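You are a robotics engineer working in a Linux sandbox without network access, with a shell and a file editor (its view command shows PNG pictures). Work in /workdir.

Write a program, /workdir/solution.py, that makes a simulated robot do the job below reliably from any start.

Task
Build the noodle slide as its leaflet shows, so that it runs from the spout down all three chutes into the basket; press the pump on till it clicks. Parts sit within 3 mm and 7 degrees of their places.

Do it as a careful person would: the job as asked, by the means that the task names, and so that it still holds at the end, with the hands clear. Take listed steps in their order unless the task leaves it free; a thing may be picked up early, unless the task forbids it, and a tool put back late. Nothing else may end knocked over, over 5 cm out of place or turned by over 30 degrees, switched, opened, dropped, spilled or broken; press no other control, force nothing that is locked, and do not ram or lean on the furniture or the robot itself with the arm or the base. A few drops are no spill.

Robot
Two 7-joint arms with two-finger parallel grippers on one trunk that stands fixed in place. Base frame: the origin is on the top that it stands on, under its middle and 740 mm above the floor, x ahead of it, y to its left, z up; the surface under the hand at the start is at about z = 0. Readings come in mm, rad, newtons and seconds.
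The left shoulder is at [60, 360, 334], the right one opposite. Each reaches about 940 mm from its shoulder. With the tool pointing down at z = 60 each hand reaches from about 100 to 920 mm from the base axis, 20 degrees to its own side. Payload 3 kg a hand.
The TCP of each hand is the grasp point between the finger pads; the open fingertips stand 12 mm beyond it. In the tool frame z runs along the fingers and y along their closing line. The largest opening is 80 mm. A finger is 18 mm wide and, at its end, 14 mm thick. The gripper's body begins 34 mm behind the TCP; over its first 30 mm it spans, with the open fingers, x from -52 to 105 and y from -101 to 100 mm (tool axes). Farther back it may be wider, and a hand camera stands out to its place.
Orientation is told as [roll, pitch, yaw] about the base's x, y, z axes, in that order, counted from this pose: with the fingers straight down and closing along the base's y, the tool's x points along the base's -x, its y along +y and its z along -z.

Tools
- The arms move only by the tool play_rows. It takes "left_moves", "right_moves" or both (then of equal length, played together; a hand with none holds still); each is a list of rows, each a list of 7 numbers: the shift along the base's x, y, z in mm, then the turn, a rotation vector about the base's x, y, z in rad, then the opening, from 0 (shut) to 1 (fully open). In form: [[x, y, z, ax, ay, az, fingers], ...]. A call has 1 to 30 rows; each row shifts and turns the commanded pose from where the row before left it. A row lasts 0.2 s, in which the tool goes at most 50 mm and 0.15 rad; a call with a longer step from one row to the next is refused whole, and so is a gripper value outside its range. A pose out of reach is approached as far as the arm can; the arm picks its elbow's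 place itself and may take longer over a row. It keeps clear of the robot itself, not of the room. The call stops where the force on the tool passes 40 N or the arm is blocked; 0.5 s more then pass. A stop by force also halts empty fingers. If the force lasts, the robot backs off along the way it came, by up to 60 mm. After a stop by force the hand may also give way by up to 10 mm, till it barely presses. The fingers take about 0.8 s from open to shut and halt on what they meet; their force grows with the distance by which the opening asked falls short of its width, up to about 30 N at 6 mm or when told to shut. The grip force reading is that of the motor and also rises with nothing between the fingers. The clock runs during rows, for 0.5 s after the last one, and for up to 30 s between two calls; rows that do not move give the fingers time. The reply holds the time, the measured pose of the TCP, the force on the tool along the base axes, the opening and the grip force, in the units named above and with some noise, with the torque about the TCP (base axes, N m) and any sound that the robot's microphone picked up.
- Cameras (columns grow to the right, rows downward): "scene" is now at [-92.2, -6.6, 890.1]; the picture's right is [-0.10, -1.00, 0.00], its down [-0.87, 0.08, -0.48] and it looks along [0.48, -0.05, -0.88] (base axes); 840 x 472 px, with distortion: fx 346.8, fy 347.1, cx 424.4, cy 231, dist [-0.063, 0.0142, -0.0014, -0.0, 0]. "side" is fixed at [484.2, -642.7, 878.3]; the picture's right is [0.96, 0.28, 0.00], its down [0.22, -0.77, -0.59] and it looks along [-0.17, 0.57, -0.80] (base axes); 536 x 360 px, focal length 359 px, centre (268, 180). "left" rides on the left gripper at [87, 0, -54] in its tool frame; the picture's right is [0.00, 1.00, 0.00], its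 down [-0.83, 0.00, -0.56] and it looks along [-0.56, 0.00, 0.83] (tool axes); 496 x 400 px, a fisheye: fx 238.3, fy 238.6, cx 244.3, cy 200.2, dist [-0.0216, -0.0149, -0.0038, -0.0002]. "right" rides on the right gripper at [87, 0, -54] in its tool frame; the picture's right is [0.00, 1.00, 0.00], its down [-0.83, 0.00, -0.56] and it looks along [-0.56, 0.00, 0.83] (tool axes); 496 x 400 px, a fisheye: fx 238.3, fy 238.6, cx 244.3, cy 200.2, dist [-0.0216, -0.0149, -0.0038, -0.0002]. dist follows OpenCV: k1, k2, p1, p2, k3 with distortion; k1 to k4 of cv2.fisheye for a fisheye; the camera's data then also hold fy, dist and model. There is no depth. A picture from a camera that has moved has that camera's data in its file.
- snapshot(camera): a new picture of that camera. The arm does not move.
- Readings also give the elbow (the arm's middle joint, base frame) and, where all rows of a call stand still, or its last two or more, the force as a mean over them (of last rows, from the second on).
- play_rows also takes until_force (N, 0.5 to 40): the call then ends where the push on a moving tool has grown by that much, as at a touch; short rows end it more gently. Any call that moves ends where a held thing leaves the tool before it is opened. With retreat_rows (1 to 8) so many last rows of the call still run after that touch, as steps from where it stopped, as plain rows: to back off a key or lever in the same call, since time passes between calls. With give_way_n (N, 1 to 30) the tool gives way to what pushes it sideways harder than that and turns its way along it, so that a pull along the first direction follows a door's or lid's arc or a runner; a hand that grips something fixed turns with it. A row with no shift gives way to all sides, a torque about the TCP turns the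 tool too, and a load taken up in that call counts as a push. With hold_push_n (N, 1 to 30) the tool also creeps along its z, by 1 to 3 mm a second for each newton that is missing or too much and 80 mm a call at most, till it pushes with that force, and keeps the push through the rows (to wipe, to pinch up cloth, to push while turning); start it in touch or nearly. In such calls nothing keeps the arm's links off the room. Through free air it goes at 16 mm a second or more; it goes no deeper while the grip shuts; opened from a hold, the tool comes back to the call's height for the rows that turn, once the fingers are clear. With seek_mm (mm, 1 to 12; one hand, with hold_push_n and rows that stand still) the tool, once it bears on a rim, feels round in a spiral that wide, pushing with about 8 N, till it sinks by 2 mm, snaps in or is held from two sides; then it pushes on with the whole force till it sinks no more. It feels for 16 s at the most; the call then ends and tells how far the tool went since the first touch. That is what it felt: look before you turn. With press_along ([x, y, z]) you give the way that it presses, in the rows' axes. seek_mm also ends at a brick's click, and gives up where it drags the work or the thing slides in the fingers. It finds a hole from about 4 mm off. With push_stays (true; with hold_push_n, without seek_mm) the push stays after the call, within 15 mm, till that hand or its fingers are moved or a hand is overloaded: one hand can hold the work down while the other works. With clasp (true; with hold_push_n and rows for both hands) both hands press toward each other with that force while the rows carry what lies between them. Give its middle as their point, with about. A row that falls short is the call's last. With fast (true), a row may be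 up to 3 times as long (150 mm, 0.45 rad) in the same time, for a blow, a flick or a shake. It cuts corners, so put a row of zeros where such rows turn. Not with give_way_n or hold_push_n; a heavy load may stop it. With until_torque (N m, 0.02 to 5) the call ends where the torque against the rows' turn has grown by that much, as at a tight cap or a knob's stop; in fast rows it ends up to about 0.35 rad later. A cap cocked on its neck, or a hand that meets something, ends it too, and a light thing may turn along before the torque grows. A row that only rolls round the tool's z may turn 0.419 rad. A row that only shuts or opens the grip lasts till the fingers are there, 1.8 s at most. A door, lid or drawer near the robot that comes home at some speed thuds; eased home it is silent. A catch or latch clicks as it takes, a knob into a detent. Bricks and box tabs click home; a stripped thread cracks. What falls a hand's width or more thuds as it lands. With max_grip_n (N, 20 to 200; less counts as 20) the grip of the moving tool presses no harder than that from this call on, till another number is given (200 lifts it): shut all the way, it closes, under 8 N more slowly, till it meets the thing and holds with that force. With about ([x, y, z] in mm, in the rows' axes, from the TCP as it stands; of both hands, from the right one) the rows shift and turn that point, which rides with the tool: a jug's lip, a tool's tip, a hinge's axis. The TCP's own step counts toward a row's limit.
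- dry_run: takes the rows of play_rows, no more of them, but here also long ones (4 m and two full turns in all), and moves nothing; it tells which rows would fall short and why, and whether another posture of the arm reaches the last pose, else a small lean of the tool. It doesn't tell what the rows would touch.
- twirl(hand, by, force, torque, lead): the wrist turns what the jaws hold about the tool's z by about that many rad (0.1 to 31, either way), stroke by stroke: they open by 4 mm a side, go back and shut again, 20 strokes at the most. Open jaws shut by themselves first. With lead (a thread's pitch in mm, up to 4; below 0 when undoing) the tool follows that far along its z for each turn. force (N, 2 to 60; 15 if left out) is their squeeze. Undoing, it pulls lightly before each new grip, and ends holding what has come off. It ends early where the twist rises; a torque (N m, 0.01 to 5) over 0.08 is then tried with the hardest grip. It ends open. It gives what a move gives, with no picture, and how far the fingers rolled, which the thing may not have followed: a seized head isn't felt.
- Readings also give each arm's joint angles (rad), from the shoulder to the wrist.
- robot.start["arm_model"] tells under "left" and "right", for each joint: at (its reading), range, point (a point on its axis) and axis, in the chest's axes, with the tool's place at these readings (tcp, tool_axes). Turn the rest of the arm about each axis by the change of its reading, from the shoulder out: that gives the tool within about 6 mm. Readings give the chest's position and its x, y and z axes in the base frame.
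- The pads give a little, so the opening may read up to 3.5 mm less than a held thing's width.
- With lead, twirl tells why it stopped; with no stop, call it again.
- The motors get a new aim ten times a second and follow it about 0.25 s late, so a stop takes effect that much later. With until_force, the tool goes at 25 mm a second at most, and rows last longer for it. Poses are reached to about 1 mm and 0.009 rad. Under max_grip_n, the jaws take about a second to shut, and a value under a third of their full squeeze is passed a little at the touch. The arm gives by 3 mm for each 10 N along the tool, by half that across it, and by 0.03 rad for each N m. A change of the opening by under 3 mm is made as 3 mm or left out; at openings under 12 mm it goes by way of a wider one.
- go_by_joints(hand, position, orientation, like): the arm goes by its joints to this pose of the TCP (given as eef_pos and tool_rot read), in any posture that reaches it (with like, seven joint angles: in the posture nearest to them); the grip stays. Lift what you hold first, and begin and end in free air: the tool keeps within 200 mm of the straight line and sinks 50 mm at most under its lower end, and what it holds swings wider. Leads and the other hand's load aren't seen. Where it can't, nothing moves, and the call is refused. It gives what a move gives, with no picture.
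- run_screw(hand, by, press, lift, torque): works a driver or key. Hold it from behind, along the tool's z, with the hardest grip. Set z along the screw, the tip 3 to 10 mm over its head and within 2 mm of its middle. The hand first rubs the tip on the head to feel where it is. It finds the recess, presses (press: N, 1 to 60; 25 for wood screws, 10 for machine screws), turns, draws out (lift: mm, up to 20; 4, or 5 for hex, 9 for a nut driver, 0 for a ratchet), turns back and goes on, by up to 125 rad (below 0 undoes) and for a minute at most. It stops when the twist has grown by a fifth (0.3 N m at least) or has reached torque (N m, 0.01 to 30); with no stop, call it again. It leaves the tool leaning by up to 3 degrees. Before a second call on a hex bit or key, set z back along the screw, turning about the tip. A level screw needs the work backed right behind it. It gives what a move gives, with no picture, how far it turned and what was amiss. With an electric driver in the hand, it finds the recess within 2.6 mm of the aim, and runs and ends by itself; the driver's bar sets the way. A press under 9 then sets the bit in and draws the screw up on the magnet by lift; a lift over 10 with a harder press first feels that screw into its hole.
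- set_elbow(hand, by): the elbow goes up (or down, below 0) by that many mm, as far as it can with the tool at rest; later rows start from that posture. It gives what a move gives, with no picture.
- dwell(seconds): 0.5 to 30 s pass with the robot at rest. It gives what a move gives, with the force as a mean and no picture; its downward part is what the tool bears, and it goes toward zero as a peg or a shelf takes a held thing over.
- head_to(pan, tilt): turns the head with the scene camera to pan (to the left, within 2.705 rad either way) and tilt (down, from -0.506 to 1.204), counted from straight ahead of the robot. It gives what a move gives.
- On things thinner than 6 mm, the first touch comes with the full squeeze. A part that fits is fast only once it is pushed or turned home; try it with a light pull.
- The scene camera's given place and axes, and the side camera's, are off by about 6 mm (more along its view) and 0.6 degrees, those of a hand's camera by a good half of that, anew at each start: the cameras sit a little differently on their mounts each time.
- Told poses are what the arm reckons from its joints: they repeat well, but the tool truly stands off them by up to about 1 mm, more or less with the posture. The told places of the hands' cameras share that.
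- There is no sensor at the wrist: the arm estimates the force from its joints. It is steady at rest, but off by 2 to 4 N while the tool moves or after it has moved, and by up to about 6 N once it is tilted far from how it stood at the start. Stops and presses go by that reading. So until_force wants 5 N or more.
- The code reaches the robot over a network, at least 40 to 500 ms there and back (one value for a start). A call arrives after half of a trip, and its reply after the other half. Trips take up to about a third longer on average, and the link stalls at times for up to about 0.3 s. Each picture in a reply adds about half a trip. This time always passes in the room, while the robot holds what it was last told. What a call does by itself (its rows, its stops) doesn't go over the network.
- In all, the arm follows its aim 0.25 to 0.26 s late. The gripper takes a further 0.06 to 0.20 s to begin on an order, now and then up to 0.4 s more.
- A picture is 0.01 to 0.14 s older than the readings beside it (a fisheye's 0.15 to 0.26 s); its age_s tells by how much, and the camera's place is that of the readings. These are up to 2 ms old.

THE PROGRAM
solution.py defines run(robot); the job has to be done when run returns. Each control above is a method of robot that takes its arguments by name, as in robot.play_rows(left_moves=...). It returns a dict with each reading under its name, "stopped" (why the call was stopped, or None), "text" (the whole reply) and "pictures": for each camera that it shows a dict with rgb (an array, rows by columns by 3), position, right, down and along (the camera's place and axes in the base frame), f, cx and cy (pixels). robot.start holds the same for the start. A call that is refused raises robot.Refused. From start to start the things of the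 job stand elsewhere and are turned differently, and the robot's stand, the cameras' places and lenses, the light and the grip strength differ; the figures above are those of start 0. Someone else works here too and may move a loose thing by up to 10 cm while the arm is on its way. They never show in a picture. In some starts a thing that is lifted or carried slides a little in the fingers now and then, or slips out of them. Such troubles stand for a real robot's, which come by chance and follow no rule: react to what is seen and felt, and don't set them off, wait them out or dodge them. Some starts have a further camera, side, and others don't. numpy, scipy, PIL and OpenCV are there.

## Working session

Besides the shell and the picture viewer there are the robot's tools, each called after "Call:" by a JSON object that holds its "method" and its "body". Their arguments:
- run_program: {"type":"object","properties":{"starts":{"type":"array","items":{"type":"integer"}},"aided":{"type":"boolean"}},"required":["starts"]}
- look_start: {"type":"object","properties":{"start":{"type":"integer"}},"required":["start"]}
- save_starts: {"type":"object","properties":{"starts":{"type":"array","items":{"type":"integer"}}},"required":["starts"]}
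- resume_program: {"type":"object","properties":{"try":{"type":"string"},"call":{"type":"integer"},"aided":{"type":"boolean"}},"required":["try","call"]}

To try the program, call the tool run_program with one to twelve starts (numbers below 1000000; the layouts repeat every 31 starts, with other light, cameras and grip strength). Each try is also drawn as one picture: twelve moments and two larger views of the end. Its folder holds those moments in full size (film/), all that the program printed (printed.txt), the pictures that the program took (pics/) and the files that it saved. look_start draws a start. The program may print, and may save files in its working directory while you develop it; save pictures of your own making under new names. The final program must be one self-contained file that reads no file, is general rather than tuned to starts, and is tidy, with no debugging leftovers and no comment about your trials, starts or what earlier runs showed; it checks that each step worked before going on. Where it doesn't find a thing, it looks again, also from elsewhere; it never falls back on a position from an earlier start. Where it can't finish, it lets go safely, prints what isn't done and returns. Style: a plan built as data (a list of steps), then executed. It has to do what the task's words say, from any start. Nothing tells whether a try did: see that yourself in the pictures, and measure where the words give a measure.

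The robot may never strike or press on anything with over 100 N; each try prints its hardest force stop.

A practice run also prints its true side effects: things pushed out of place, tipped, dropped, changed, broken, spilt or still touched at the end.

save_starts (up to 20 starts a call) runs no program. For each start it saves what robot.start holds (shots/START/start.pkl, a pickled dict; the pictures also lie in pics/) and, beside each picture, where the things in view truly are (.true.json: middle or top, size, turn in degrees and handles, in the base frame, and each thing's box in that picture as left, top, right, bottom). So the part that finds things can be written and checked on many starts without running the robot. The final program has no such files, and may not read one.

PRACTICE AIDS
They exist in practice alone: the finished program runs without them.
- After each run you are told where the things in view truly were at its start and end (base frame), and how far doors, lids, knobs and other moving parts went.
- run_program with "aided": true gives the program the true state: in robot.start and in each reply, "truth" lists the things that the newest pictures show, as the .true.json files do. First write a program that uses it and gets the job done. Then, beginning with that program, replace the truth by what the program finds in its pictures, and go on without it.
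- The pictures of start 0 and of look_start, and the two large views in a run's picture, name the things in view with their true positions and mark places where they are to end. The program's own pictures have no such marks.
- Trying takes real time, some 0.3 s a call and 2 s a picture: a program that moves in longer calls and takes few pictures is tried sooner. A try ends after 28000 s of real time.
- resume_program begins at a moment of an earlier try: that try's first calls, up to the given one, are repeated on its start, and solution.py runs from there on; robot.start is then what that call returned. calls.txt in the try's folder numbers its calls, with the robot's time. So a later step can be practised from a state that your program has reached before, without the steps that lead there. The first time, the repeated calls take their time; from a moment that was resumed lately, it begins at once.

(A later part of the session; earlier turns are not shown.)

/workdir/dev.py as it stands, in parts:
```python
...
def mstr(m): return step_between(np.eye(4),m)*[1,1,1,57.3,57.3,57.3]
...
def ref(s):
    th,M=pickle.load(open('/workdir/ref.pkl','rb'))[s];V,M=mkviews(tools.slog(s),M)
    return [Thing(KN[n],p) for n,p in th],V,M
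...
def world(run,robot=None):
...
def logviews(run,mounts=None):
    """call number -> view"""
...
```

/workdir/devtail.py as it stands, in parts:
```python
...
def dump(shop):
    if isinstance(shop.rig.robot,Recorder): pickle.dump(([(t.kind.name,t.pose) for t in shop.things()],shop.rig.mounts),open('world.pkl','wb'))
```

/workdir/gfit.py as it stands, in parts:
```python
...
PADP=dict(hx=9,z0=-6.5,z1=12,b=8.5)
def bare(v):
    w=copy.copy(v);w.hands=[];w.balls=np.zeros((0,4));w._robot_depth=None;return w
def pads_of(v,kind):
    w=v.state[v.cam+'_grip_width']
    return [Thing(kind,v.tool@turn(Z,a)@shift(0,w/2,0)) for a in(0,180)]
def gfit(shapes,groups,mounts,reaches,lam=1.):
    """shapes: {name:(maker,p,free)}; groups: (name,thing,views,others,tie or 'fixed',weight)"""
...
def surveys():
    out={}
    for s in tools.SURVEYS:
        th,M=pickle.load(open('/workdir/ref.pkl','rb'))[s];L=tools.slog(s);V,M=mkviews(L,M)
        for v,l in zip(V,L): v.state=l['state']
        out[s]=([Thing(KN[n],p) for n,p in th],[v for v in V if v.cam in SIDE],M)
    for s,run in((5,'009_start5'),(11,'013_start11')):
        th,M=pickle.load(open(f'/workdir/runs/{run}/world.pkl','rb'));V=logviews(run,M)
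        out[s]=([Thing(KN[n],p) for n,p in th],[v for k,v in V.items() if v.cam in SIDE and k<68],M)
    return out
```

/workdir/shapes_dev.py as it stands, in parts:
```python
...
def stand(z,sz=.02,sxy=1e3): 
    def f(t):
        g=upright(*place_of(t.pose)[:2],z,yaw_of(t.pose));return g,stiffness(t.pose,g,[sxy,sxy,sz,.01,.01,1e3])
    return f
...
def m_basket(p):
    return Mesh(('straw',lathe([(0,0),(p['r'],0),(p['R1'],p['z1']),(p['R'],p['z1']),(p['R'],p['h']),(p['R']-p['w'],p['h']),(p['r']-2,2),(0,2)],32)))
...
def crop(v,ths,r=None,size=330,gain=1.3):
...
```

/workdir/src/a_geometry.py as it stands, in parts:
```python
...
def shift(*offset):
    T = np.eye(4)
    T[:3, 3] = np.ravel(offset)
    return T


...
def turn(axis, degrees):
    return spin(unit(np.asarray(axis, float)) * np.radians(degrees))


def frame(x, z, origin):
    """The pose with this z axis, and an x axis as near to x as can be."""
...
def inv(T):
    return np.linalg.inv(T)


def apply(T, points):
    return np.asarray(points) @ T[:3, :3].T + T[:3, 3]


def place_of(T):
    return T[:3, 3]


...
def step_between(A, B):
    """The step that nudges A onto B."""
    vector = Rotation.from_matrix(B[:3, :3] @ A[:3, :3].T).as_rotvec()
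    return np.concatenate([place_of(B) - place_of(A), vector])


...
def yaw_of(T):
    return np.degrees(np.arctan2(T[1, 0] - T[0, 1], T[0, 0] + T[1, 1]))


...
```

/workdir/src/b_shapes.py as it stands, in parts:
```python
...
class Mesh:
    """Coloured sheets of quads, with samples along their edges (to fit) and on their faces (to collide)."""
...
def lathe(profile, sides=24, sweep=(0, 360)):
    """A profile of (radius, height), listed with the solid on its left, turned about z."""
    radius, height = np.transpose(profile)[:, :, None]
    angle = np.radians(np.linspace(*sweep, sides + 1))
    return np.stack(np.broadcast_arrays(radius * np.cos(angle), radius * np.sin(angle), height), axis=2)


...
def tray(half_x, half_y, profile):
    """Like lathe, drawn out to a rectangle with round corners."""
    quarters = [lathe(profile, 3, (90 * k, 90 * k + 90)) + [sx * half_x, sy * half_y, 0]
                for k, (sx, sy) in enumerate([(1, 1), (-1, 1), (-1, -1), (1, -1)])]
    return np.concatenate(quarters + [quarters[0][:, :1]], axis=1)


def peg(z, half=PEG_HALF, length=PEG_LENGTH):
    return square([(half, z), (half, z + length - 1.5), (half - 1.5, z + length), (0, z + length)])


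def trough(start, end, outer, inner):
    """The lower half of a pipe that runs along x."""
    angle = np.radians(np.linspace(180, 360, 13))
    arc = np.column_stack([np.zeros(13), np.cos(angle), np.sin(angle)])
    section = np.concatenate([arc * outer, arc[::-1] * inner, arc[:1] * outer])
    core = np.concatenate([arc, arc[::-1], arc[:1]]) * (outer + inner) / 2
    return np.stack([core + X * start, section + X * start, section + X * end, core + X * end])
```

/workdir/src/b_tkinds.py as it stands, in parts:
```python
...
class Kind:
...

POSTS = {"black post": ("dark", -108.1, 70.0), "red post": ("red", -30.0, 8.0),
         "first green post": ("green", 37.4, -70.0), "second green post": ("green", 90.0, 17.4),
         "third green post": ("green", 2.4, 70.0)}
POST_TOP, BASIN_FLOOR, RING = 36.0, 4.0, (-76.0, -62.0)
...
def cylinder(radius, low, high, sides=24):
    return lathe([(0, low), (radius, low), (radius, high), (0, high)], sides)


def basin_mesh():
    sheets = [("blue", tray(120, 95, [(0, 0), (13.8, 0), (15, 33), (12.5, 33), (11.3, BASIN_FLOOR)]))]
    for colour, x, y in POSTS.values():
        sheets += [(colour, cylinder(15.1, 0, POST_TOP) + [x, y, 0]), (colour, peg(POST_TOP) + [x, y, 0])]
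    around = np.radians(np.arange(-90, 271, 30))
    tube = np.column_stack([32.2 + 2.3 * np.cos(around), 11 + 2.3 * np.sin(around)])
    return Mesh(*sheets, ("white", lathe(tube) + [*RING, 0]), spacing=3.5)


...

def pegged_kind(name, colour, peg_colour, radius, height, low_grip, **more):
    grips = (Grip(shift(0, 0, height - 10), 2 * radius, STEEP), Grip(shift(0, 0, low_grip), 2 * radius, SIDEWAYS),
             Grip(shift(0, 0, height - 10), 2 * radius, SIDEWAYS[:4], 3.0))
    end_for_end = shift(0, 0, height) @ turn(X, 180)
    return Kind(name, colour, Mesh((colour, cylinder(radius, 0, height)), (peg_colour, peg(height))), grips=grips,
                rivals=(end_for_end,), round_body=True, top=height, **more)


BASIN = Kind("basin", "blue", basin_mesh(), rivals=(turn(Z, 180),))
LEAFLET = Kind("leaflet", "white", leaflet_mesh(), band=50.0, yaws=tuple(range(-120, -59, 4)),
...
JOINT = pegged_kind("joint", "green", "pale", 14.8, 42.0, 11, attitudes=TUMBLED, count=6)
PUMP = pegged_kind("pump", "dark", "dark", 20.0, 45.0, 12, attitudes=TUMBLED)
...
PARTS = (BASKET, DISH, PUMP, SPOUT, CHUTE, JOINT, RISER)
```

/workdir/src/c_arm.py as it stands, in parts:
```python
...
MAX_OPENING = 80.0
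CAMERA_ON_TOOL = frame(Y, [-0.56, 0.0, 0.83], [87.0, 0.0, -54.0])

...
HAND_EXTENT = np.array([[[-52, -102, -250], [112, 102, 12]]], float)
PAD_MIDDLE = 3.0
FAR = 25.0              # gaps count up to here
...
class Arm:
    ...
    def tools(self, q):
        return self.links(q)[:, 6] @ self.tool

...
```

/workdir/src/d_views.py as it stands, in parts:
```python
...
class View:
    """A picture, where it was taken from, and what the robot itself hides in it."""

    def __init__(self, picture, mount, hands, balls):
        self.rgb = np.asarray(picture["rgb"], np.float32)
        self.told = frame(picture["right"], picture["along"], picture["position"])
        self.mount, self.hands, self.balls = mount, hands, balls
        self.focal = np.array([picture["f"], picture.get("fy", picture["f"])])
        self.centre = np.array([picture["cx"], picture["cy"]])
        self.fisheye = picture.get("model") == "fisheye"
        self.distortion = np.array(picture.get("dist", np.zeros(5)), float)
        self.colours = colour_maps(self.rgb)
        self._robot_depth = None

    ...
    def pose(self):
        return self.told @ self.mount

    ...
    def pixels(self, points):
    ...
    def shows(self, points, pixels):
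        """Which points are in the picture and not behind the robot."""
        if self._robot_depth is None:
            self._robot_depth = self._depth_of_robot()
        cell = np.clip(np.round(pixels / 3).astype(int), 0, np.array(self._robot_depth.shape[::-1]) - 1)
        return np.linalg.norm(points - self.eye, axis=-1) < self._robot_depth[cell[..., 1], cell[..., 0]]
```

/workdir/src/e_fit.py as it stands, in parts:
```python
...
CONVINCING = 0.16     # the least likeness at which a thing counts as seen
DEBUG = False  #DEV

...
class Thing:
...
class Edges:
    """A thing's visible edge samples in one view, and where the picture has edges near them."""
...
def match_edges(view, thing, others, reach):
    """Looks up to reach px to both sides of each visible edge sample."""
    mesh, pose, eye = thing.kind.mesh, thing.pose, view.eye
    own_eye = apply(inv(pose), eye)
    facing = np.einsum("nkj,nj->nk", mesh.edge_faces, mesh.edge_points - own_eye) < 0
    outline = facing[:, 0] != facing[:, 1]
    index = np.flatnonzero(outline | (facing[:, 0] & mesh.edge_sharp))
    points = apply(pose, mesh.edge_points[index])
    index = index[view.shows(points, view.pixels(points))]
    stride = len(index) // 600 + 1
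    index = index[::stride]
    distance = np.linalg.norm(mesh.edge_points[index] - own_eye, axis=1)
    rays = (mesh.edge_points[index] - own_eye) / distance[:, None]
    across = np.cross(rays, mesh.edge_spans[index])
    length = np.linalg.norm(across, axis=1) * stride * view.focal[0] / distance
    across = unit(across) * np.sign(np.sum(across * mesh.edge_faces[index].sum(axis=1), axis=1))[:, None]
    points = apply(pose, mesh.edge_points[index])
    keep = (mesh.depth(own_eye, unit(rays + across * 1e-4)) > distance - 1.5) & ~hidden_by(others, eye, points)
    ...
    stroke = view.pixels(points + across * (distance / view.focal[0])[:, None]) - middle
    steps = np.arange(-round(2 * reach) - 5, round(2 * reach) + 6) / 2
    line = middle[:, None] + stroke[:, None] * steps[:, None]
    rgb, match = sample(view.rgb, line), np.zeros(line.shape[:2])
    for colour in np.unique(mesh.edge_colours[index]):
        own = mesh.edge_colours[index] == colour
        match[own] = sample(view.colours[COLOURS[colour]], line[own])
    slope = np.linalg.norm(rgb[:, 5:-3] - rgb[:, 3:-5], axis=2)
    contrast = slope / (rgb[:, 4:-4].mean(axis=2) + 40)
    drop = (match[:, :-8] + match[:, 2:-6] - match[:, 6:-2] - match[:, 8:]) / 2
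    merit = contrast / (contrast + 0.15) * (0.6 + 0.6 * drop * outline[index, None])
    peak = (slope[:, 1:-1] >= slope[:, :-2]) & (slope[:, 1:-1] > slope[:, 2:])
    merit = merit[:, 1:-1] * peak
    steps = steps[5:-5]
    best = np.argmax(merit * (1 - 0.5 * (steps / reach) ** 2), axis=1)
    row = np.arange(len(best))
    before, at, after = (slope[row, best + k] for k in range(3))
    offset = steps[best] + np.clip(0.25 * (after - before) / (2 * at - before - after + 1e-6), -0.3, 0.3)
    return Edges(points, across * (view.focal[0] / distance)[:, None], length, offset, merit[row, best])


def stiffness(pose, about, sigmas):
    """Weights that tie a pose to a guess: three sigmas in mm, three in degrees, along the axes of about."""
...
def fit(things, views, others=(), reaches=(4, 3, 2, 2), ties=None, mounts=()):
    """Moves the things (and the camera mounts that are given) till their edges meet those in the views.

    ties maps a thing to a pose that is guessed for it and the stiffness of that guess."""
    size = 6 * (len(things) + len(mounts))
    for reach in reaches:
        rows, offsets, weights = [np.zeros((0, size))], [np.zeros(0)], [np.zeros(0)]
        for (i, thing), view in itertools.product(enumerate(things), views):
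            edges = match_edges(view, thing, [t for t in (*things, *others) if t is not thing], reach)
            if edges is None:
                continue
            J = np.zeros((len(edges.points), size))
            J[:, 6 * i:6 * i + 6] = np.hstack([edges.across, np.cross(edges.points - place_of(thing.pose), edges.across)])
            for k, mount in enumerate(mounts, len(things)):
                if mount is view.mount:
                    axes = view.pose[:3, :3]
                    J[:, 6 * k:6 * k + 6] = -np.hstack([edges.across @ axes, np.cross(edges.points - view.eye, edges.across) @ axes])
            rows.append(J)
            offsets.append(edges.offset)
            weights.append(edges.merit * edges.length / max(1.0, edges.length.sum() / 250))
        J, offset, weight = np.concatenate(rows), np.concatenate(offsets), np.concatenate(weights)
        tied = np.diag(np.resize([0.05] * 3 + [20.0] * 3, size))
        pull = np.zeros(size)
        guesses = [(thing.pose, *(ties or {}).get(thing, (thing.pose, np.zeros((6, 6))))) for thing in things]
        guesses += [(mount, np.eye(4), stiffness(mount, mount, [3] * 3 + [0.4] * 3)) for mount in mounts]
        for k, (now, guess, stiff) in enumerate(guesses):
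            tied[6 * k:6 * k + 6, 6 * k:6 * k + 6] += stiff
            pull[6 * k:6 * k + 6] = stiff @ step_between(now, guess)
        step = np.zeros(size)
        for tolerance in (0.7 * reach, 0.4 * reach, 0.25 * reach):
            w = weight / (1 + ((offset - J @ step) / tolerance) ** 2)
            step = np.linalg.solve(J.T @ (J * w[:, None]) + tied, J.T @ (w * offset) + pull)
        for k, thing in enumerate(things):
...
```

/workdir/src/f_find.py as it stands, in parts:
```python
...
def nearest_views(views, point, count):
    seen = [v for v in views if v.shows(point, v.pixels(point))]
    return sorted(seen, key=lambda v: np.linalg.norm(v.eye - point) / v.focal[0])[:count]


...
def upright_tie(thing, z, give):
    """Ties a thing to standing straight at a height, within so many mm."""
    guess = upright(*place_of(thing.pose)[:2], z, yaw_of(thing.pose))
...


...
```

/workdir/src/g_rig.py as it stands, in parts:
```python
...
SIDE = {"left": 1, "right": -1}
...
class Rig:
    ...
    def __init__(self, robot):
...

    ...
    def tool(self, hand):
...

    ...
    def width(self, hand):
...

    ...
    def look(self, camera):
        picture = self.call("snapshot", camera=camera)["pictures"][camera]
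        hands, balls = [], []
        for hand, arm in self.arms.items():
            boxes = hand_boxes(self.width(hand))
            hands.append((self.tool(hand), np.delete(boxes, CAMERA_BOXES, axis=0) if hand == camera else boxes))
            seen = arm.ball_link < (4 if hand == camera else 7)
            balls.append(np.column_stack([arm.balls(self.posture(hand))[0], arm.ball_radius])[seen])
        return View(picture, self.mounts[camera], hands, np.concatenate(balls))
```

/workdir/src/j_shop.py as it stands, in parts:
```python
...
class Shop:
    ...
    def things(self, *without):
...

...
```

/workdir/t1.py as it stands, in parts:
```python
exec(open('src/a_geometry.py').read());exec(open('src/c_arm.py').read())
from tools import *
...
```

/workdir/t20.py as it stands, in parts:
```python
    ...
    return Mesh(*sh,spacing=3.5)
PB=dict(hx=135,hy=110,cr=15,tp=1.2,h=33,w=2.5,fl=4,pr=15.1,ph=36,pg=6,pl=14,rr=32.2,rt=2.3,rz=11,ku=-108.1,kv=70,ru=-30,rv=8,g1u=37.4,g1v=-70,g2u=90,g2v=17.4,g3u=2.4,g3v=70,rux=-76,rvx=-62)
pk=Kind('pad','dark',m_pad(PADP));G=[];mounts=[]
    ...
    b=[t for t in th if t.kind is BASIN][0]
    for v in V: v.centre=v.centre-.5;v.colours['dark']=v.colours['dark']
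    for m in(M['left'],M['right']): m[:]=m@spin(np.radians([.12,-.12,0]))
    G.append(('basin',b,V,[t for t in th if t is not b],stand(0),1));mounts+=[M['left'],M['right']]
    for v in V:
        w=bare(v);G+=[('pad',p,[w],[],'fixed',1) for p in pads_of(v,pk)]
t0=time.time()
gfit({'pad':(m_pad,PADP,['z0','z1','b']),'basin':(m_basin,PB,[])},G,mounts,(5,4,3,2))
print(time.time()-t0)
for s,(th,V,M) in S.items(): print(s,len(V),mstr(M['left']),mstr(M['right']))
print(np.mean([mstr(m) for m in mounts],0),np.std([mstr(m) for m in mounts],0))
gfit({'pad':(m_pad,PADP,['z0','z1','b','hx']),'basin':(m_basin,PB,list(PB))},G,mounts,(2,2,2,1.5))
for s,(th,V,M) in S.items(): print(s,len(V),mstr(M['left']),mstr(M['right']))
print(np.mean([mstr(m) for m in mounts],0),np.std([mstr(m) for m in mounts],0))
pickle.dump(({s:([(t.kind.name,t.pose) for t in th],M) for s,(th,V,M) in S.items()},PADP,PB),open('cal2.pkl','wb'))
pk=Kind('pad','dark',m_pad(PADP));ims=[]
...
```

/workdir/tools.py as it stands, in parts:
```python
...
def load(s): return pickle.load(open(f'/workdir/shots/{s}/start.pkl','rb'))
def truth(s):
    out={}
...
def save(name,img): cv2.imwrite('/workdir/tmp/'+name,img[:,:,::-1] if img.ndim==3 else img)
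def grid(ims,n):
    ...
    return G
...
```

```bash
cd /workdir && export OMP_NUM_THREADS=1 OPENBLAS_NUM_THREADS=1 && cat > t23.py <<'E'
from gfit import *
S=surveys();D=[]
for s,(th,V,M) in S.items():
    for v in V: D.append(inv(v.tool)@v.told)
D=np.array(D);C=frame(D[:,:3,0].mean(0),D[:,:3,2].mean(0),D[:,:3,3].mean(0));print(C[:3,2]*1000)
np.set_printoptions(precision=2,sign=' ',floatmode='fixed')
for s,(th,V,M) in S.items():
    b=[t for t in th if t.kind is BASIN][0];o=[t for t in th if t is not b];P={};O={}
    tr=[t for t in tools.truth(s) if 'basin' in t['name']][0]['centre']
    for h in SIDE:
        W=[v for v in V if v.cam==h];O[h]=np.mean([step_between(v.tool,v.told@inv(C))*[1,1,1,57,57,57] for v in W],0)
        for v in W: v.told=v.tool@C
        t=Thing(BASIN,b.pose);fit([t],W,o,(3,2,2,2),upright_tie(t,0,.02),[M[h]]);P[h]=np.r_[t.pose[:2,3]-tr[:2],yaw_of(t.pose)]
    print('%2d'%s,'oL',O['left'],'oR',O['right'],'L-R',P['left']-P['right'],'L-true',P['left'][:2],P['right'][:2])
E
python t23.py
```

```text
[-562.3    -0.02  826.93]
 0 oL [ 0.12 -0.66  0.07 -0.17 -0.05 -0.05] oR [ 0.77  0.35  0.06 -0.19 -0.04 -0.04] L-R [ 0.06 -0.01  0.21] L-true [ 0.26 -0.72] [ 0.20 -0.71]
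 3 oL [ 0.43  0.58  0.06  0.07  0.01  0.02] oR [-0.95 -0.40 -0.01  0.04  0.06 -0.01] L-R [-0.06 -0.27  0.19] L-true [ 0.07 -0.04] [ 0.13  0.23]
 6 oL [ 0.55  0.09  0.04 -0.04  0.03 -0.01] oR [-0.89  0.16  0.09 -0.03  0.00 -0.00] L-R [ 0.12  0.29 -0.05] L-true [-0.19  0.16] [-0.31 -0.13]
 9 oL [-0.39  0.48 -0.04  0.00  0.06  0.07] oR [-0.20 -1.20 -0.07 -0.03  0.11  0.04] L-R [-0.11 -0.13 -0.07] L-true [ 0.21 -0.48] [ 0.32 -0.35]
14 oL [-0.37 -0.56  0.05 -0.04  0.09 -0.02] oR [ 0.78  0.04 -0.09 -0.05  0.08 -0.02] L-R [-1.58 -0.46  0.06] L-true [ 0.13  0.41] [ 1.71  0.87]
18 oL [ 0.22  0.62  0.12  0.02 -0.06 -0.02] oR [-0.68 -0.82 -0.05 -0.01 -0.07  0.00] L-R [ 0.40  0.38  0.06] L-true [-0.48 -0.39] [-0.89 -0.77]
21 oL [ 0.58  0.20 -0.01  0.00 -0.01 -0.02] oR [-0.76  0.02  0.16 -0.00 -0.04 -0.02] L-R [-0.02 -0.31  0.02] L-true [ 0.47  0.20] [ 0.50  0.51]
23 oL [ 0.71 -0.08  0.07  0.06 -0.04  0.07] oR [-0.56  0.68 -1.08  0.03 -0.07  0.05] L-R [-0.13 -0.12 -0.16] L-true [-0.65  0.03] [-0.52  0.15]
24 oL [ 0.35 -0.38  0.11 -0.06  0.06  0.06] oR [-0.20  0.88  0.06 -0.06  0.06  0.04] L-R [-0.00  0.57  0.09] L-true [-0.16 -0.21] [-0.16 -0.78]
30 oL [ 0.55 -0.08  0.10 -0.03 -0.01 -0.02] oR [-0.86  0.45  0.01 -0.04  0.02 -0.01] L-R [-0.45 -0.58 -0.23] L-true [-0.93 -0.13] [-0.48  0.45]
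 5 oL [ 0.35 -0.67  0.20  0.01 -0.10  0.06] oR [ 0.37  1.14  0.07  0.04 -0.07  0.08] L-R [-0.24 -0.53 -0.07] L-true [-0.64 -0.07] [-0.40  0.46]
11 oL [ 0.39  0.59 -0.01  0.03  0.01 -0.05] oR [-1.14 -0.55  0.00  0.05  0.00 -0.05] L-R [-1.67 -0.40 -0.08] L-true [-0.98 -0.81] [ 0.69 -0.41]
```

```bash
cd /workdir && export OMP_NUM_THREADS=1 OPENBLAS_NUM_THREADS=1 && python - <<'E'
import re
s=open('t20.py').read()
s=s.replace("for v in V: v.centre=v.centre-.5;v.colours['dark']=v.colours['dark']","for v in V: v.centre=v.centre-.5;v.told=v.tool@frame(Y,[-.5623,0,.8269],[86.6,0,-53.4])")
s=s.replace("(5,4,3,2))","(5,5,4,4,3,3,2))").replace("for s,(th,V,M) in S.items(): print(s,len(V),mstr(M['left']),mstr(M['right']))\nprint(np.mean([mstr(m) for m in mounts],0),np.std([mstr(m) for m in mounts],0))\ngfit","print(np.mean([mstr(m) for m in mounts],0),np.std([mstr(m) for m in mounts],0))\ngfit")
s=s.replace("(2,2,2,1.5))","(2,2,2,2,2,1.5,1.5))")
open('t20.py','w').write(s)
E
python t20.py
```

```text
pad inl 0.70 {'z0': -5.35, 'z1': 9.02, 'b': 9.04}
basin inl 0.57 {}
beta 0.14465474272386575
17.449100255966187
[ 1.16 -0.24 -0.56  0.08  0.04 -0.1 ] [1.79 1.63 4.46 0.17 0.18 0.19]
pad inl 0.81 {'z0': -6.0, 'z1': 8.16, 'b': 9.07, 'hx': 9.68}
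basin inl 0.61 {'hx': 134.73, 'hy': 109.43, 'cr': 10.92, 'tp': 3.57, 'h': 34.46, 'w': 2.31, 'fl': 4.0, 'pr': 15.32, 'ph': 36.55, 'pg': 6.03, 'pl': 14.02, 'rr': 32.22, 'rt': 1.97, 'rz': 12.23, 'ku': -107.97, 'kv': 69.95, 'ru': -29.97, 'rv': 8.08, 'g1u': 37.49, 'g1v': -69.74, 'g2u': 90.03, 'g2v': 17.48, 'g3u': 2.58, 'g3v': 70.0, 'rux': -75.94, 'rvx': -61.73}
beta -0.5192032310192812
0 16 [ 0.21 -1.28 -0.49 -0.02  0.04 -0.2 ] [ 1.61 -0.27 -5.11 -0.22  0.17 -0.17]
3 16 [ 0.07  0.64  0.12  0.04  0.09 -0.31] [ 2.59  1.05 -5.28  0.19 -0.04 -0.14]
6 16 [ 2.95  1.12 -3.47  0.14  0.1  -0.16] [ 0.26 -0.83 -5.31 -0.02 -0.1   0.09]
9 16 [-0.12  2.43 -5.08  0.18 -0.24 -0.22] [ 0.79 -2.17 -5.51  0.06 -0.12 -0.34]
14 16 [ 1.91 -0.9   7.74 -0.19  0.13 -0.2 ] [-1.48 -0.09 -2.93  0.18  0.13 -0.27]
18 16 [ 1.05  2.11 -0.3   0.19  0.14 -0.21] [ 2.66 -0.6   0.46 -0.25 -0.08  0.11]
21 16 [-1.16 -2.12  0.31 -0.05  0.14  0.12] [ 1.85 -1.66  4.77 -0.12 -0.05 -0.35]
23 16 [ 1.87  3.71 -7.24 -0.06  0.24 -0.38] [-1.9   0.74 -9.36  0.16 -0.12  0.11]
24 16 [ 0.08 -0.52 -7.12  0.3   0.03  0.08] [ 4.82  0.72  0.71 -0.09  0.26  0.18]
30 16 [ 0.41  0.31  4.95 -0.25  0.41  0.18] [ 4.59 -1.06  0.65  0.14 -0.15 -0.21]
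5 12 [ 3.69 -1.68  7.73 -0.2  -0.18  0.19] [-1.23  0.46 -0.21  0.01  0.33  0.02]
11 18 [ 0.2  -4.26 -0.38  0.29  0.05 -0.1 ] [ 2.18 -0.5  -1.64  0.21 -0.25 -0.3 ]
[ 1.16 -0.19 -1.33  0.03  0.04 -0.1 ] [1.79 1.65 4.46 0.17 0.17 0.19]
```

View /workdir/tmp/a.png

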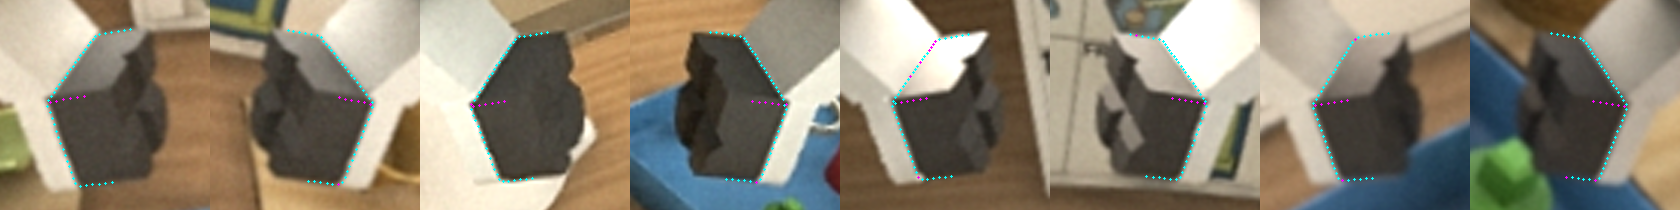

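```bash
cd /workdir && export OMP_NUM_THREADS=1 OPENBLAS_NUM_THREADS=1 && python - <<'E'
def sub(f,a,b,n=1):
    s=open(f).read();assert s.count(a)>=1,(f,a);open(f,'w').write(s.replace(a,b) if n==0 else s.replace(a,b,n))
sub('src/c_arm.py','CAMERA_ON_TOOL = frame(Y, [-0.56, 0.0, 0.83], [87.0, 0.0, -54.0])','CAMERA_ON_TOOL = frame(Y, [-0.5623, 0.0, 0.8269], [86.6, 0.0, -53.4])')
sub('src/c_arm.py','PAD_MIDDLE = 3.0','PAD_MIDDLE = 2.0')
sub('src/d_views.py','''    def __init__(self, picture, mount, hands, balls):
        self.rgb = np.asarray(picture["rgb"], np.float32)
        self.told = frame(picture["right"], picture["along"], picture["position"])
        self.mount, self.hands, self.balls = mount, hands, balls
''','''    def __init__(self, picture, told, mount, hands, balls, pads):
        self.rgb = np.asarray(picture["rgb"], np.float32)
        self.told, self.mount = told, mount
        self.hands, self.balls, self.pads = hands, balls, pads
''')
sub('src/d_views.py','np.array([picture["cx"], picture["cy"]])','np.array([picture["cx"], picture["cy"]]) - 0.5')
sub('src/g_rig.py','''        return View(picture, self.mounts[camera], hands, np.concatenate(balls))''','''        told, pads = frame(picture["right"], picture["along"], picture["position"]), []
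        if camera in SIDE:
            told = self.tool(camera) @ CAMERA_ON_TOOL
            pads = [Thing(PAD, self.tool(camera) @ turn(Z, a) @ shift(0, self.width(camera) / 2, 0)) for a in (0, 180)]
        return View(picture, told, self.mounts[camera], hands, np.concatenate(balls), pads)''')
sub('src/b_tkinds.py','''def pegged_kind(''','''def pad_mesh():
    """The back half of a finger's pad, in the tool frame with the hand shut."""
    outline = np.array([[9, 0, -5.3], [-9, 0, -5.3], [-9, 0, 9.1], [9, 0, 9.1], [9, 0, -5.3]])
    return Mesh(("dark", np.stack([outline + 3 * Y, outline + 9.0 * Y, 0 * outline + 9.0 * Y])), spacing=1)


def pegged_kind(''')
sub('src/b_tkinds.py','BASIN = Kind(','PAD = Kind("pad", "dark", pad_mesh())\nBASIN = Kind(')
sub('src/e_fit.py','''    points = apply(pose, mesh.edge_points[index])
    index = index[view.shows(points, view.pixels(points))]
''','''    if thing not in view.pads:
        points = apply(pose, mesh.edge_points[index])
        index = index[view.shows(points, view.pixels(points))]
''')
sub('src/e_fit.py','''    return Edges(points''','''    inner, outer = (rgb[row, best + k].sum(axis=1) + 30 for k in (2, 8))
    offset += BLOOM * (outer - inner) / (outer + inner)
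    return Edges(points''')
sub('src/e_fit.py','DEBUG = False','BLOOM = 0.5           # px by which white spreads into black\nDEBUG = False')
sub('src/e_fit.py','''        for (i, thing), view in itertools.product(enumerate(things), views):
            edges = match_edges(view, thing, [t for t in (*things, *others) if t is not thing], reach)
            if edges is None:
                continue
            J = np.zeros((len(edges.points), size))
            J[:, 6 * i:6 * i + 6] = np.hstack([edges.across, np.cross(edges.points - place_of(thing.pose), edges.across)])
''','''        for view, thing in [(v, t) for v in views for t in (*things, *(v.pads if mounts else ()))]:
            edges = match_edges(view, thing, [t for t in (*things, *others) if t is not thing], reach)
            if edges is None:
                continue
            J = np.zeros((len(edges.points), size))
            if thing in things:
                k = things.index(thing)
                J[:, 6 * k:6 * k + 6] = np.hstack([edges.across, np.cross(edges.points - place_of(thing.pose), edges.across)])
''')
sub('src/e_fit.py','stiffness(mount, mount, [3] * 3 + [0.4] * 3)','stiffness(mount, mount, [2, 2, 5, 0.3, 0.3, 0.3])')
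sub('gfit.py',"def bare(v):\n    w=copy.copy(v);w.hands=[];w.balls=np.zeros((0,4));w._robot_depth=None;return w","def bare(v):\n    w=copy.copy(v);w.hands=[];w.balls=np.zeros((0,4));w._robot_depth=None;return w")
s=open('t20.py').read()
s=s.replace("    for v in V: v.centre=v.centre-.5;v.told=v.tool@frame(Y,[-.5623,0,.8269],[86.6,0,-53.4])\n","")
s=s.replace("['z0','z1','b','hx']","['z0','z1','b']").replace("list(PB))","[k for k in PB if k not in('ph','fl')])").replace("h=33,w=2.5","h=34,w=2.3").replace("cr=15,tp=1.2","cr=11,tp=3.5")
s=s.replace("t0=time.time()","""for k,v in logviews('013_start11',S[11][2]).items():
    if k in(69,101,104,122): G+=[('pad',p,[bare(v)],[],'fixed',8) for p in pads_of(v,pk)]
for k,v in logviews('010_start5',S[5][2]).items():
    if k in(70,87,90,105,111): G+=[('pad',p,[bare(v)],[],'fixed',8) for p in pads_of(v,pk)]
t0=time.time()""")
open('t20.py','w').write(s)
E
cat > sub.py <<'E'
def sub(f,a,b,n=1):
    f=f if '.' in f else __import__('glob').glob(f'/workdir/src/{f}*.py')[0]
    s=open(f).read();assert s.count(a)>=1,(f,a);assert n==0 or s.count(a)==1,('many',f,a);open(f,'w').write(s.replace(a,b))
E
python t20.py | grep -v "^[0-9]* 1[268] "; cat t10.py | head -40
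```

```text
pad inl 0.53 {'z0': -6.18, 'z1': 8.17, 'b': 8.89}
basin inl 0.56 {}
beta 0.6089234935146952
17.89910316467285
[ 1.16  0.48 -1.06  0.17  0.04 -0.1 ] [1.77 1.62 4.46 0.16 0.18 0.19]
pad inl 0.59 {'z0': -6.08, 'z1': 8.13, 'b': 8.66}
basin inl 0.60 {'hx': 134.71, 'hy': 109.33, 'cr': 10.91, 'tp': 3.38, 'h': 33.75, 'w': 2.6, 'pr': 15.35, 'pg': 6.08, 'pl': 14.02, 'rr': 32.24, 'rt': 2.26, 'rz': 11.78, 'ku': -107.94, 'kv': 70.28, 'ru': -29.88, 'rv': 8.31, 'g1u': 37.42, 'g1v': -69.47, 'g2u': 89.98, 'g2v': 17.7, 'g3u': 2.55, 'g3v': 70.29, 'rux': -75.86, 'rvx': -61.48}
beta 0.5831946867643988
[ 1.16  0.76 -0.64  0.22  0.04 -0.11] [1.74 1.61 4.45 0.16 0.16 0.2 ]
from dev import *
for s in tools.SURVEYS:
    T,V,M=ref(s);out=[]
    for t in T:
        if t.kind in(JOINT,RISER,PUMP):
            p0=t.pose.copy();oth=[o for o in T if o is not t];vs=nearest_views(V,t.middle,7)
            fit([t],vs,oth,(2,2));p1=t.pose.copy()
            sm=settle_peg(t,vs,oth)
            out.append('%s%s%+.0f(%.1f)'%(t.kind.name[0],'' if tilt_of(p0)<5 else 'L',wrap(yaw_of(inv(p0)@t.pose),90),sm.max()/sm.mean()))
    print(s,*out)
```

```bash
cd /workdir && export OMP_NUM_THREADS=1 OPENBLAS_NUM_THREADS=1 && python - <<'E'
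from sub import sub
sub('e_fit','BLOOM = 0.5 ','BLOOM = 0.0 ')
sub('t20.py','stand(0),1','stand(0,1.),1')
sub('t20.py',"pickle.dump(","print(np.array([g[1].pose[2,3] for g in G if g[0]=='basin']))\npickle.dump(")
sub('t20.py',"'pad':(m_pad,PADP,['z0','z1','b']),'basin':(m_basin,PB,[k","'pad':(m_pad,PADP,['z0','z1','b','hx']),'basin':(m_basin,PB,[k")
E
python t20.py | grep -v "^[0-9]* 1[268] "
```

```text
pad inl 0.63 {'z0': -5.91, 'z1': 8.46, 'b': 8.94}
basin inl 0.57 {}
beta 0.1624278314898828
18.971564531326294
[ 1.16  0.22 -0.91  0.13  0.04 -0.1 ] [1.78 1.62 4.47 0.16 0.18 0.19]
pad inl 0.79 {'z0': -5.58, 'z1': 8.56, 'b': 9.24, 'hx': 9.73}
basin inl 0.62 {'hx': 134.8, 'hy': 109.47, 'cr': 11.08, 'tp': 3.57, 'h': 34.24, 'w': 2.36, 'pr': 15.36, 'pg': 6.09, 'pl': 14.21, 'rr': 32.23, 'rt': 2.0, 'rz': 11.91, 'ku': -108.03, 'kv': 70.1, 'ru': -29.99, 'rv': 8.15, 'g1u': 37.5, 'g1v': -69.76, 'g2u': 90.1, 'g2v': 17.53, 'g3u': 2.57, 'g3v': 70.13, 'rux': -76.0, 'rvx': -61.74}
beta -0.44322599889743464
[ 1.18 -0.71 -1.29 -0.05  0.03 -0.1 ] [1.79 1.65 4.48 0.17 0.17 0.19]
[ 0.21  0.51  0.14  0.34  0.28 -0.63 -0.09  0.15 -0.32  0.28  0.07  0.22]
```

```bash
cd /workdir && export OMP_NUM_THREADS=1 OPENBLAS_NUM_THREADS=1 && python - <<'E'
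from sub import sub
import pickle
sub('e_fit','BLOOM = 0.0 ','BLOOM = 0.44')
sub('b_tkinds','''    outline = np.array([[9, 0, -5.3], [-9, 0, -5.3], [-9, 0, 9.1], [9, 0, 9.1], [9, 0, -5.3]])
    return Mesh(("dark", np.stack([outline + 3 * Y, outline + 9.0 * Y, 0 * outline + 9.0 * Y])), spacing=1)''','''    outline = np.array([[1, 0, -1], [-1, 0, -1], [-1, 0, 1], [1, 0, 1], [1, 0, -1]]) * [9.73, 0, 7.07]
    return Mesh(("dark", np.stack([outline + 3 * Y, outline + 9.24 * Y, 0 * outline + 9.24 * Y]) + 1.49 * Z), spacing=1)''')
sub('b_tkinds','''("dark", -108.1, 70.0)''','("dark", -108.0, 70.0)')
sub('b_tkinds','37.4, -70.0','37.5, -70.0');sub('b_tkinds','90.0, 17.4','90.0, 17.5');sub('b_tkinds','2.4, 70.0','2.5, 70.0')
sub('b_tkinds','''    sheets = [("blue", tray(120, 95, [(0, 0), (13.8, 0), (15, 33), (12.5, 33), (11.3, BASIN_FLOOR)]))]''','''    sheets = [("blue", tray(123.8, 98.5, [(0, 0), (7.5, 0), (11, 34.2), (8.6, 34.2), (5.1, BASIN_FLOOR)]))]''')
sub('b_tkinds','cylinder(15.1, 0, POST_TOP)','cylinder(15.35, 0, POST_TOP)')
sub('b_tkinds','[32.2 + 2.3 * np.cos(around), 11 + 2.3 * np.sin(around)]','[32.2 + 2 * np.cos(around), 11.9 + 2 * np.sin(around)]')
R=pickle.load(open('ref.pkl','rb'));C=pickle.load(open('cal2.pkl','rb'))[0]
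for s,(th,M) in C.items(): R[s]=([('basin' if n=='x' else n,p) for n,p in th],M)
pickle.dump(R,open('ref.pkl','wb'))
sub('gfit.py',"""        th,M=pickle.load(open(f'/workdir/runs/{run}/world.pkl','rb'));V""","""        th,M=pickle.load(open('/workdir/ref.pkl','rb'))[s];V""")
E
cat > t24.py <<'E'
from gfit import *
S=surveys()
def m_dish(p):
    return Mesh(('red',lathe([(0,0),(p['r0'],0),(p['r'],p['z1']),(p['R'],p['z2']),(p['R'],p['h']),(p['R']-p['w'],p['h']),(p['ri'],p['zi'])])),('any',lathe([(p['ri'],p['zi']),(0,p['zi'])])))
def m_joint(p): return Mesh(('green',lathe([(0,0),(p['r'],0),(p['r'],p['z1']),(p['R'],p['z2']),(p['R'],p['h']),(0,p['h'])])),('pale',peg(p['h'],p['pg'],p['pl'])))
def m_chute(p):
    A=shift(0,0,p['zc'])@turn(Y,p['sl'])
    return Mesh(('green',apply(A,trough(p['x0'],p['x1'],p['R'],p['r']))),('green',apply(A@turn(Y,90),lathe([(0,p['x0']),(p['R']-.5,p['x0']),(p['R']-.5,p['x0']+p['t']),(0,p['x0']+p['t'])],12,(-90,90)))),('green',cylinder(p['br'],0,22.5)),spacing=3)
def m_spout(p):
    return Mesh(('yellow',cylinder(p['r'],0,p['h'])),('yellow',lathe([(0,p['nz']),(p['nr'],p['nz']),(p['nr'],p['nt']-3.5),(3,p['nt']),(0,p['nt'])],12)+[p['nx'],0,0]),('yellow',apply(shift(0,0,p['az'])@turn(Y,90),cylinder(p['ar'],10,p['nx'],12))))
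SH={'dish':(m_dish,dict(r0=13.3,r=13.3,z1=17,R=26.8,z2=32.5,h=33.8,w=2,ri=21,zi=29)),
 'joint':(m_joint,dict(r=14.8,R=14.9,z1=30,z2=34,h=42,pg=6,pl=14)),
 'pump':(m_pump,dict(r=20,z1=40,r2=19,h=45,pg=6,pl=14)),
 'riser':(m_riser,dict(r=12,h=140,pg=6,pl=14)),
 'basket':(m_basket,dict(r=28.3,R1=38.6,z1=47,R=40.6,h=49.5,w=3.2)),
 'chute':(m_chute,dict(zc=41.5,sl=5,x0=-87.4,x1=87.6,R=20.1,r=16.9,t=2.4,br=12.8)),
 'spout':(m_spout,dict(r=14,h=35.6,nz=12,nr=5.8,nt=32.5,nx=43,az=27.5,ar=6))}
G=[];show={}
for s,(th,V,M) in S.items():
    tr=tools.truth(s)
    for t in th:
        if t.kind in PARTS:
            q=min(tr,key=lambda q:np.linalg.norm(np.array(q['centre'])-t.middle));z=q['foot_top_z'][0]
            tie=stand(z,.3) if q['tilt']==0 and z in(0,8) else None
            if tie or t.kind in(PUMP,JOINT) and q['tilt']>80:
                vs=nearest_views(V,t.middle,7);G.append((t.kind.name,t,vs,[Thing(o.kind,o.pose) for o in th if o is not t],tie,1));show[t.kind.name]=(vs[0],t)
gfit({k:(m,p,[q for q in p if q not in('ri',)]) for k,(m,p) in SH.items()},G,[],(2,2,2,2,1.5,1.5),lam=3)
for k in SH: print(k,np.array([g[1].pose[2,3] for g in G if g[0]==k])[:12])
save('a.png',grid([crop(v,[t],size=240) for v,t in show.values()],7))
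E
time python t24.py
```

```text
dish inl 0.62 {'r0': 13.89, 'r': 13.86, 'z1': 15.53, 'R': 26.32, 'z2': 33.43, 'h': 34.69, 'w': 0.03, 'zi': 28.96}
joint inl 0.68 {'r': 14.82, 'R': 15.23, 'z1': 33.06, 'z2': 34.41, 'h': 42.23, 'pg': 5.73, 'pl': 13.74}
pump inl 0.76 {'r': 20.01, 'z1': 40.56, 'r2': 19.1, 'h': 44.74, 'pg': 6.01, 'pl': 14.61}
riser inl 0.75 {'r': 12.07, 'h': 140.58, 'pg': 5.91, 'pl': 13.74}
basket inl 0.65 {'r': 28.85, 'R1': 38.31, 'z1': 50.98, 'R': 40.91, 'h': 50.62, 'w': 0.3}
chute inl 0.73 {'zc': 42.4, 'sl': 4.94, 'x0': -87.44, 'x1': 87.26, 'R': 19.9, 'r': 16.91, 't': 1.7, 'br': 12.55}
spout inl 0.68 {'r': 13.49, 'h': 35.68, 'nz': 12.89, 'nr': 5.55, 'nt': 29.23, 'nx': 41.65, 'az': 28.2, 'ar': 5.6}
beta -0.35854484691248883
dish [7.99 8.28 8.17 7.76 8.06 7.75 7.9  0.31 8.   7.76]
joint [ 8.3   8.18  0.14  8.22 15.67  8.24  8.    8.03  8.   15.6   8.13 16.76]
pump [29.42 29.3  28.76 28.83 26.7  29.37 29.15 28.29 28.29 28.42 28.97 27.2 ]
riser [8.29 8.19 8.06 7.91 7.79 7.73 8.06 7.99 7.86 8.02 7.98 8.03]
basket [8.33 8.1  7.81 8.32 7.94 8.13 7.85 7.65 8.18 7.63 8.27]
chute [7.86 7.83 7.95 8.06 8.31 7.85 8.15 0.24 7.58 8.04 8.08 8.07]
spout [7.95 8.46 7.68 7.81 8.   7.7  8.28 7.95 8.06]
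real	0m28.713s
user	0m26.850s
sys	0m1.839s
```

View /workdir/tmp/a.png

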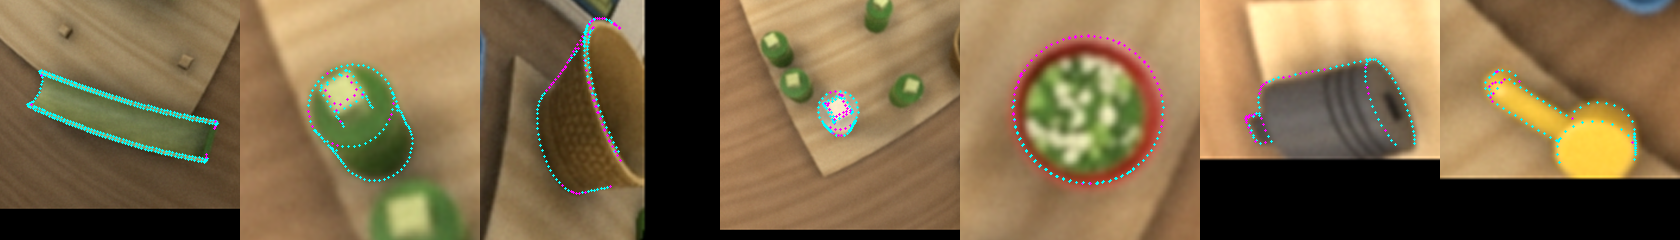

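```bash
cd /workdir && export OMP_NUM_THREADS=1 OPENBLAS_NUM_THREADS=1 && cp src/e_fit.py tmp/e_fit.bak && python - <<'E'
from sub import sub
sub('e_fit','''    contrast = slope / (rgb[:, 4:-4].mean(axis=2) + 40)
''','''    contrast = slope / (rgb[:, 4:-4].mean(axis=2) + 40)
    light = rgb ** 2.2 / 255
    slope = np.linalg.norm(light[:, 5:-3] - light[:, 3:-5], axis=2)
''')
sub('e_fit','BLOOM = 0.44','BLOOM = 0.0')
sub('t24.py',"(p['R'],p['z2']),(p['R'],p['h']),(p['R']-p['w'],p['h']),","(p['R'],p['h']),")
sub('t24.py',"R=26.8,z2=32.5,h=33.8,w=2,","R=26.8,h=33.8,")
sub('t24.py',"def m_joint","def m_basket(p): return Mesh(('straw',lathe([(0,0),(p['r'],0),(p['R1'],p['z1']),(p['R'],p['z2']),(p['R2'],p['h']),(p['R3'],p['z3']),(26.5,2),(0,2)],32)),spacing=3)\ndef m_joint")
sub('t24.py',"r=28.3,R1=38.6,z1=47,R=40.6,h=49.5,w=3.2","r=28.3,R1=38.4,z1=45.5,R=41,z2=48,R2=39.2,h=50.2,R3=37.2,z3=48")
E
python t24.py | head -8; python t20.py | grep -v "^[0-9]* 1[268] " | tail -5
```

```text
dish inl 0.61 {'r0': 13.92, 'r': 13.78, 'z1': 15.06, 'R': 26.47, 'h': 34.52, 'zi': 28.89}
joint inl 0.69 {'r': 14.9, 'R': 15.31, 'z1': 32.0, 'z2': 35.48, 'h': 42.26, 'pg': 5.82, 'pl': 13.68}
pump inl 0.78 {'r': 20.11, 'z1': 40.8, 'r2': 19.07, 'h': 44.86, 'pg': 6.05, 'pl': 14.55}
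riser inl 0.76 {'r': 12.08, 'h': 140.56, 'pg': 5.93, 'pl': 13.8}
basket inl 0.70 {'r': 29.01, 'R1': 37.04, 'z1': 47.12, 'R': 38.28, 'z2': 50.84, 'R2': 41.1, 'h': 50.84, 'R3': 39.73, 'z3': 47.41}
chute inl 0.75 {'zc': 42.33, 'sl': 4.96, 'x0': -87.45, 'x1': 87.32, 'R': 19.96, 'r': 16.88, 't': 1.97, 'br': 12.71}
spout inl 0.65 {'r': 13.45, 'h': 35.72, 'nz': 12.71, 'nr': 5.53, 'nt': 29.02, 'nx': 41.7, 'az': 28.25, 'ar': 5.46}
beta -0.006223239759000871
pad inl 0.82 {'z0': -5.74, 'z1': 8.39, 'b': 9.19, 'hx': 9.8}
basin inl 0.63 {'hx': 134.64, 'hy': 109.23, 'cr': 11.0, 'tp': 3.08, 'h': 34.27, 'w': 2.16, 'pr': 15.47, 'pg': 6.0, 'pl': 14.23, 'rr': 32.26, 'rt': 1.85, 'rz': 11.87, 'ku': -107.86, 'kv': 70.03, 'ru': -29.98, 'rv': 8.06, 'g1u': 37.49, 'g1v': -69.62, 'g2u': 89.91, 'g2v': 17.53, 'g3u': 2.58, 'g3v': 69.96, 'rux': -75.98, 'rvx': -61.67}
beta 0.03125683072314207
[ 1.18 -0.46 -1.31  0.    0.03 -0.1 ] [1.79 1.63 4.5  0.16 0.17 0.19]
[ 0.18  0.62  0.28  0.43  0.35 -0.48  0.04  0.27 -0.24  0.37  0.17  0.33]
```

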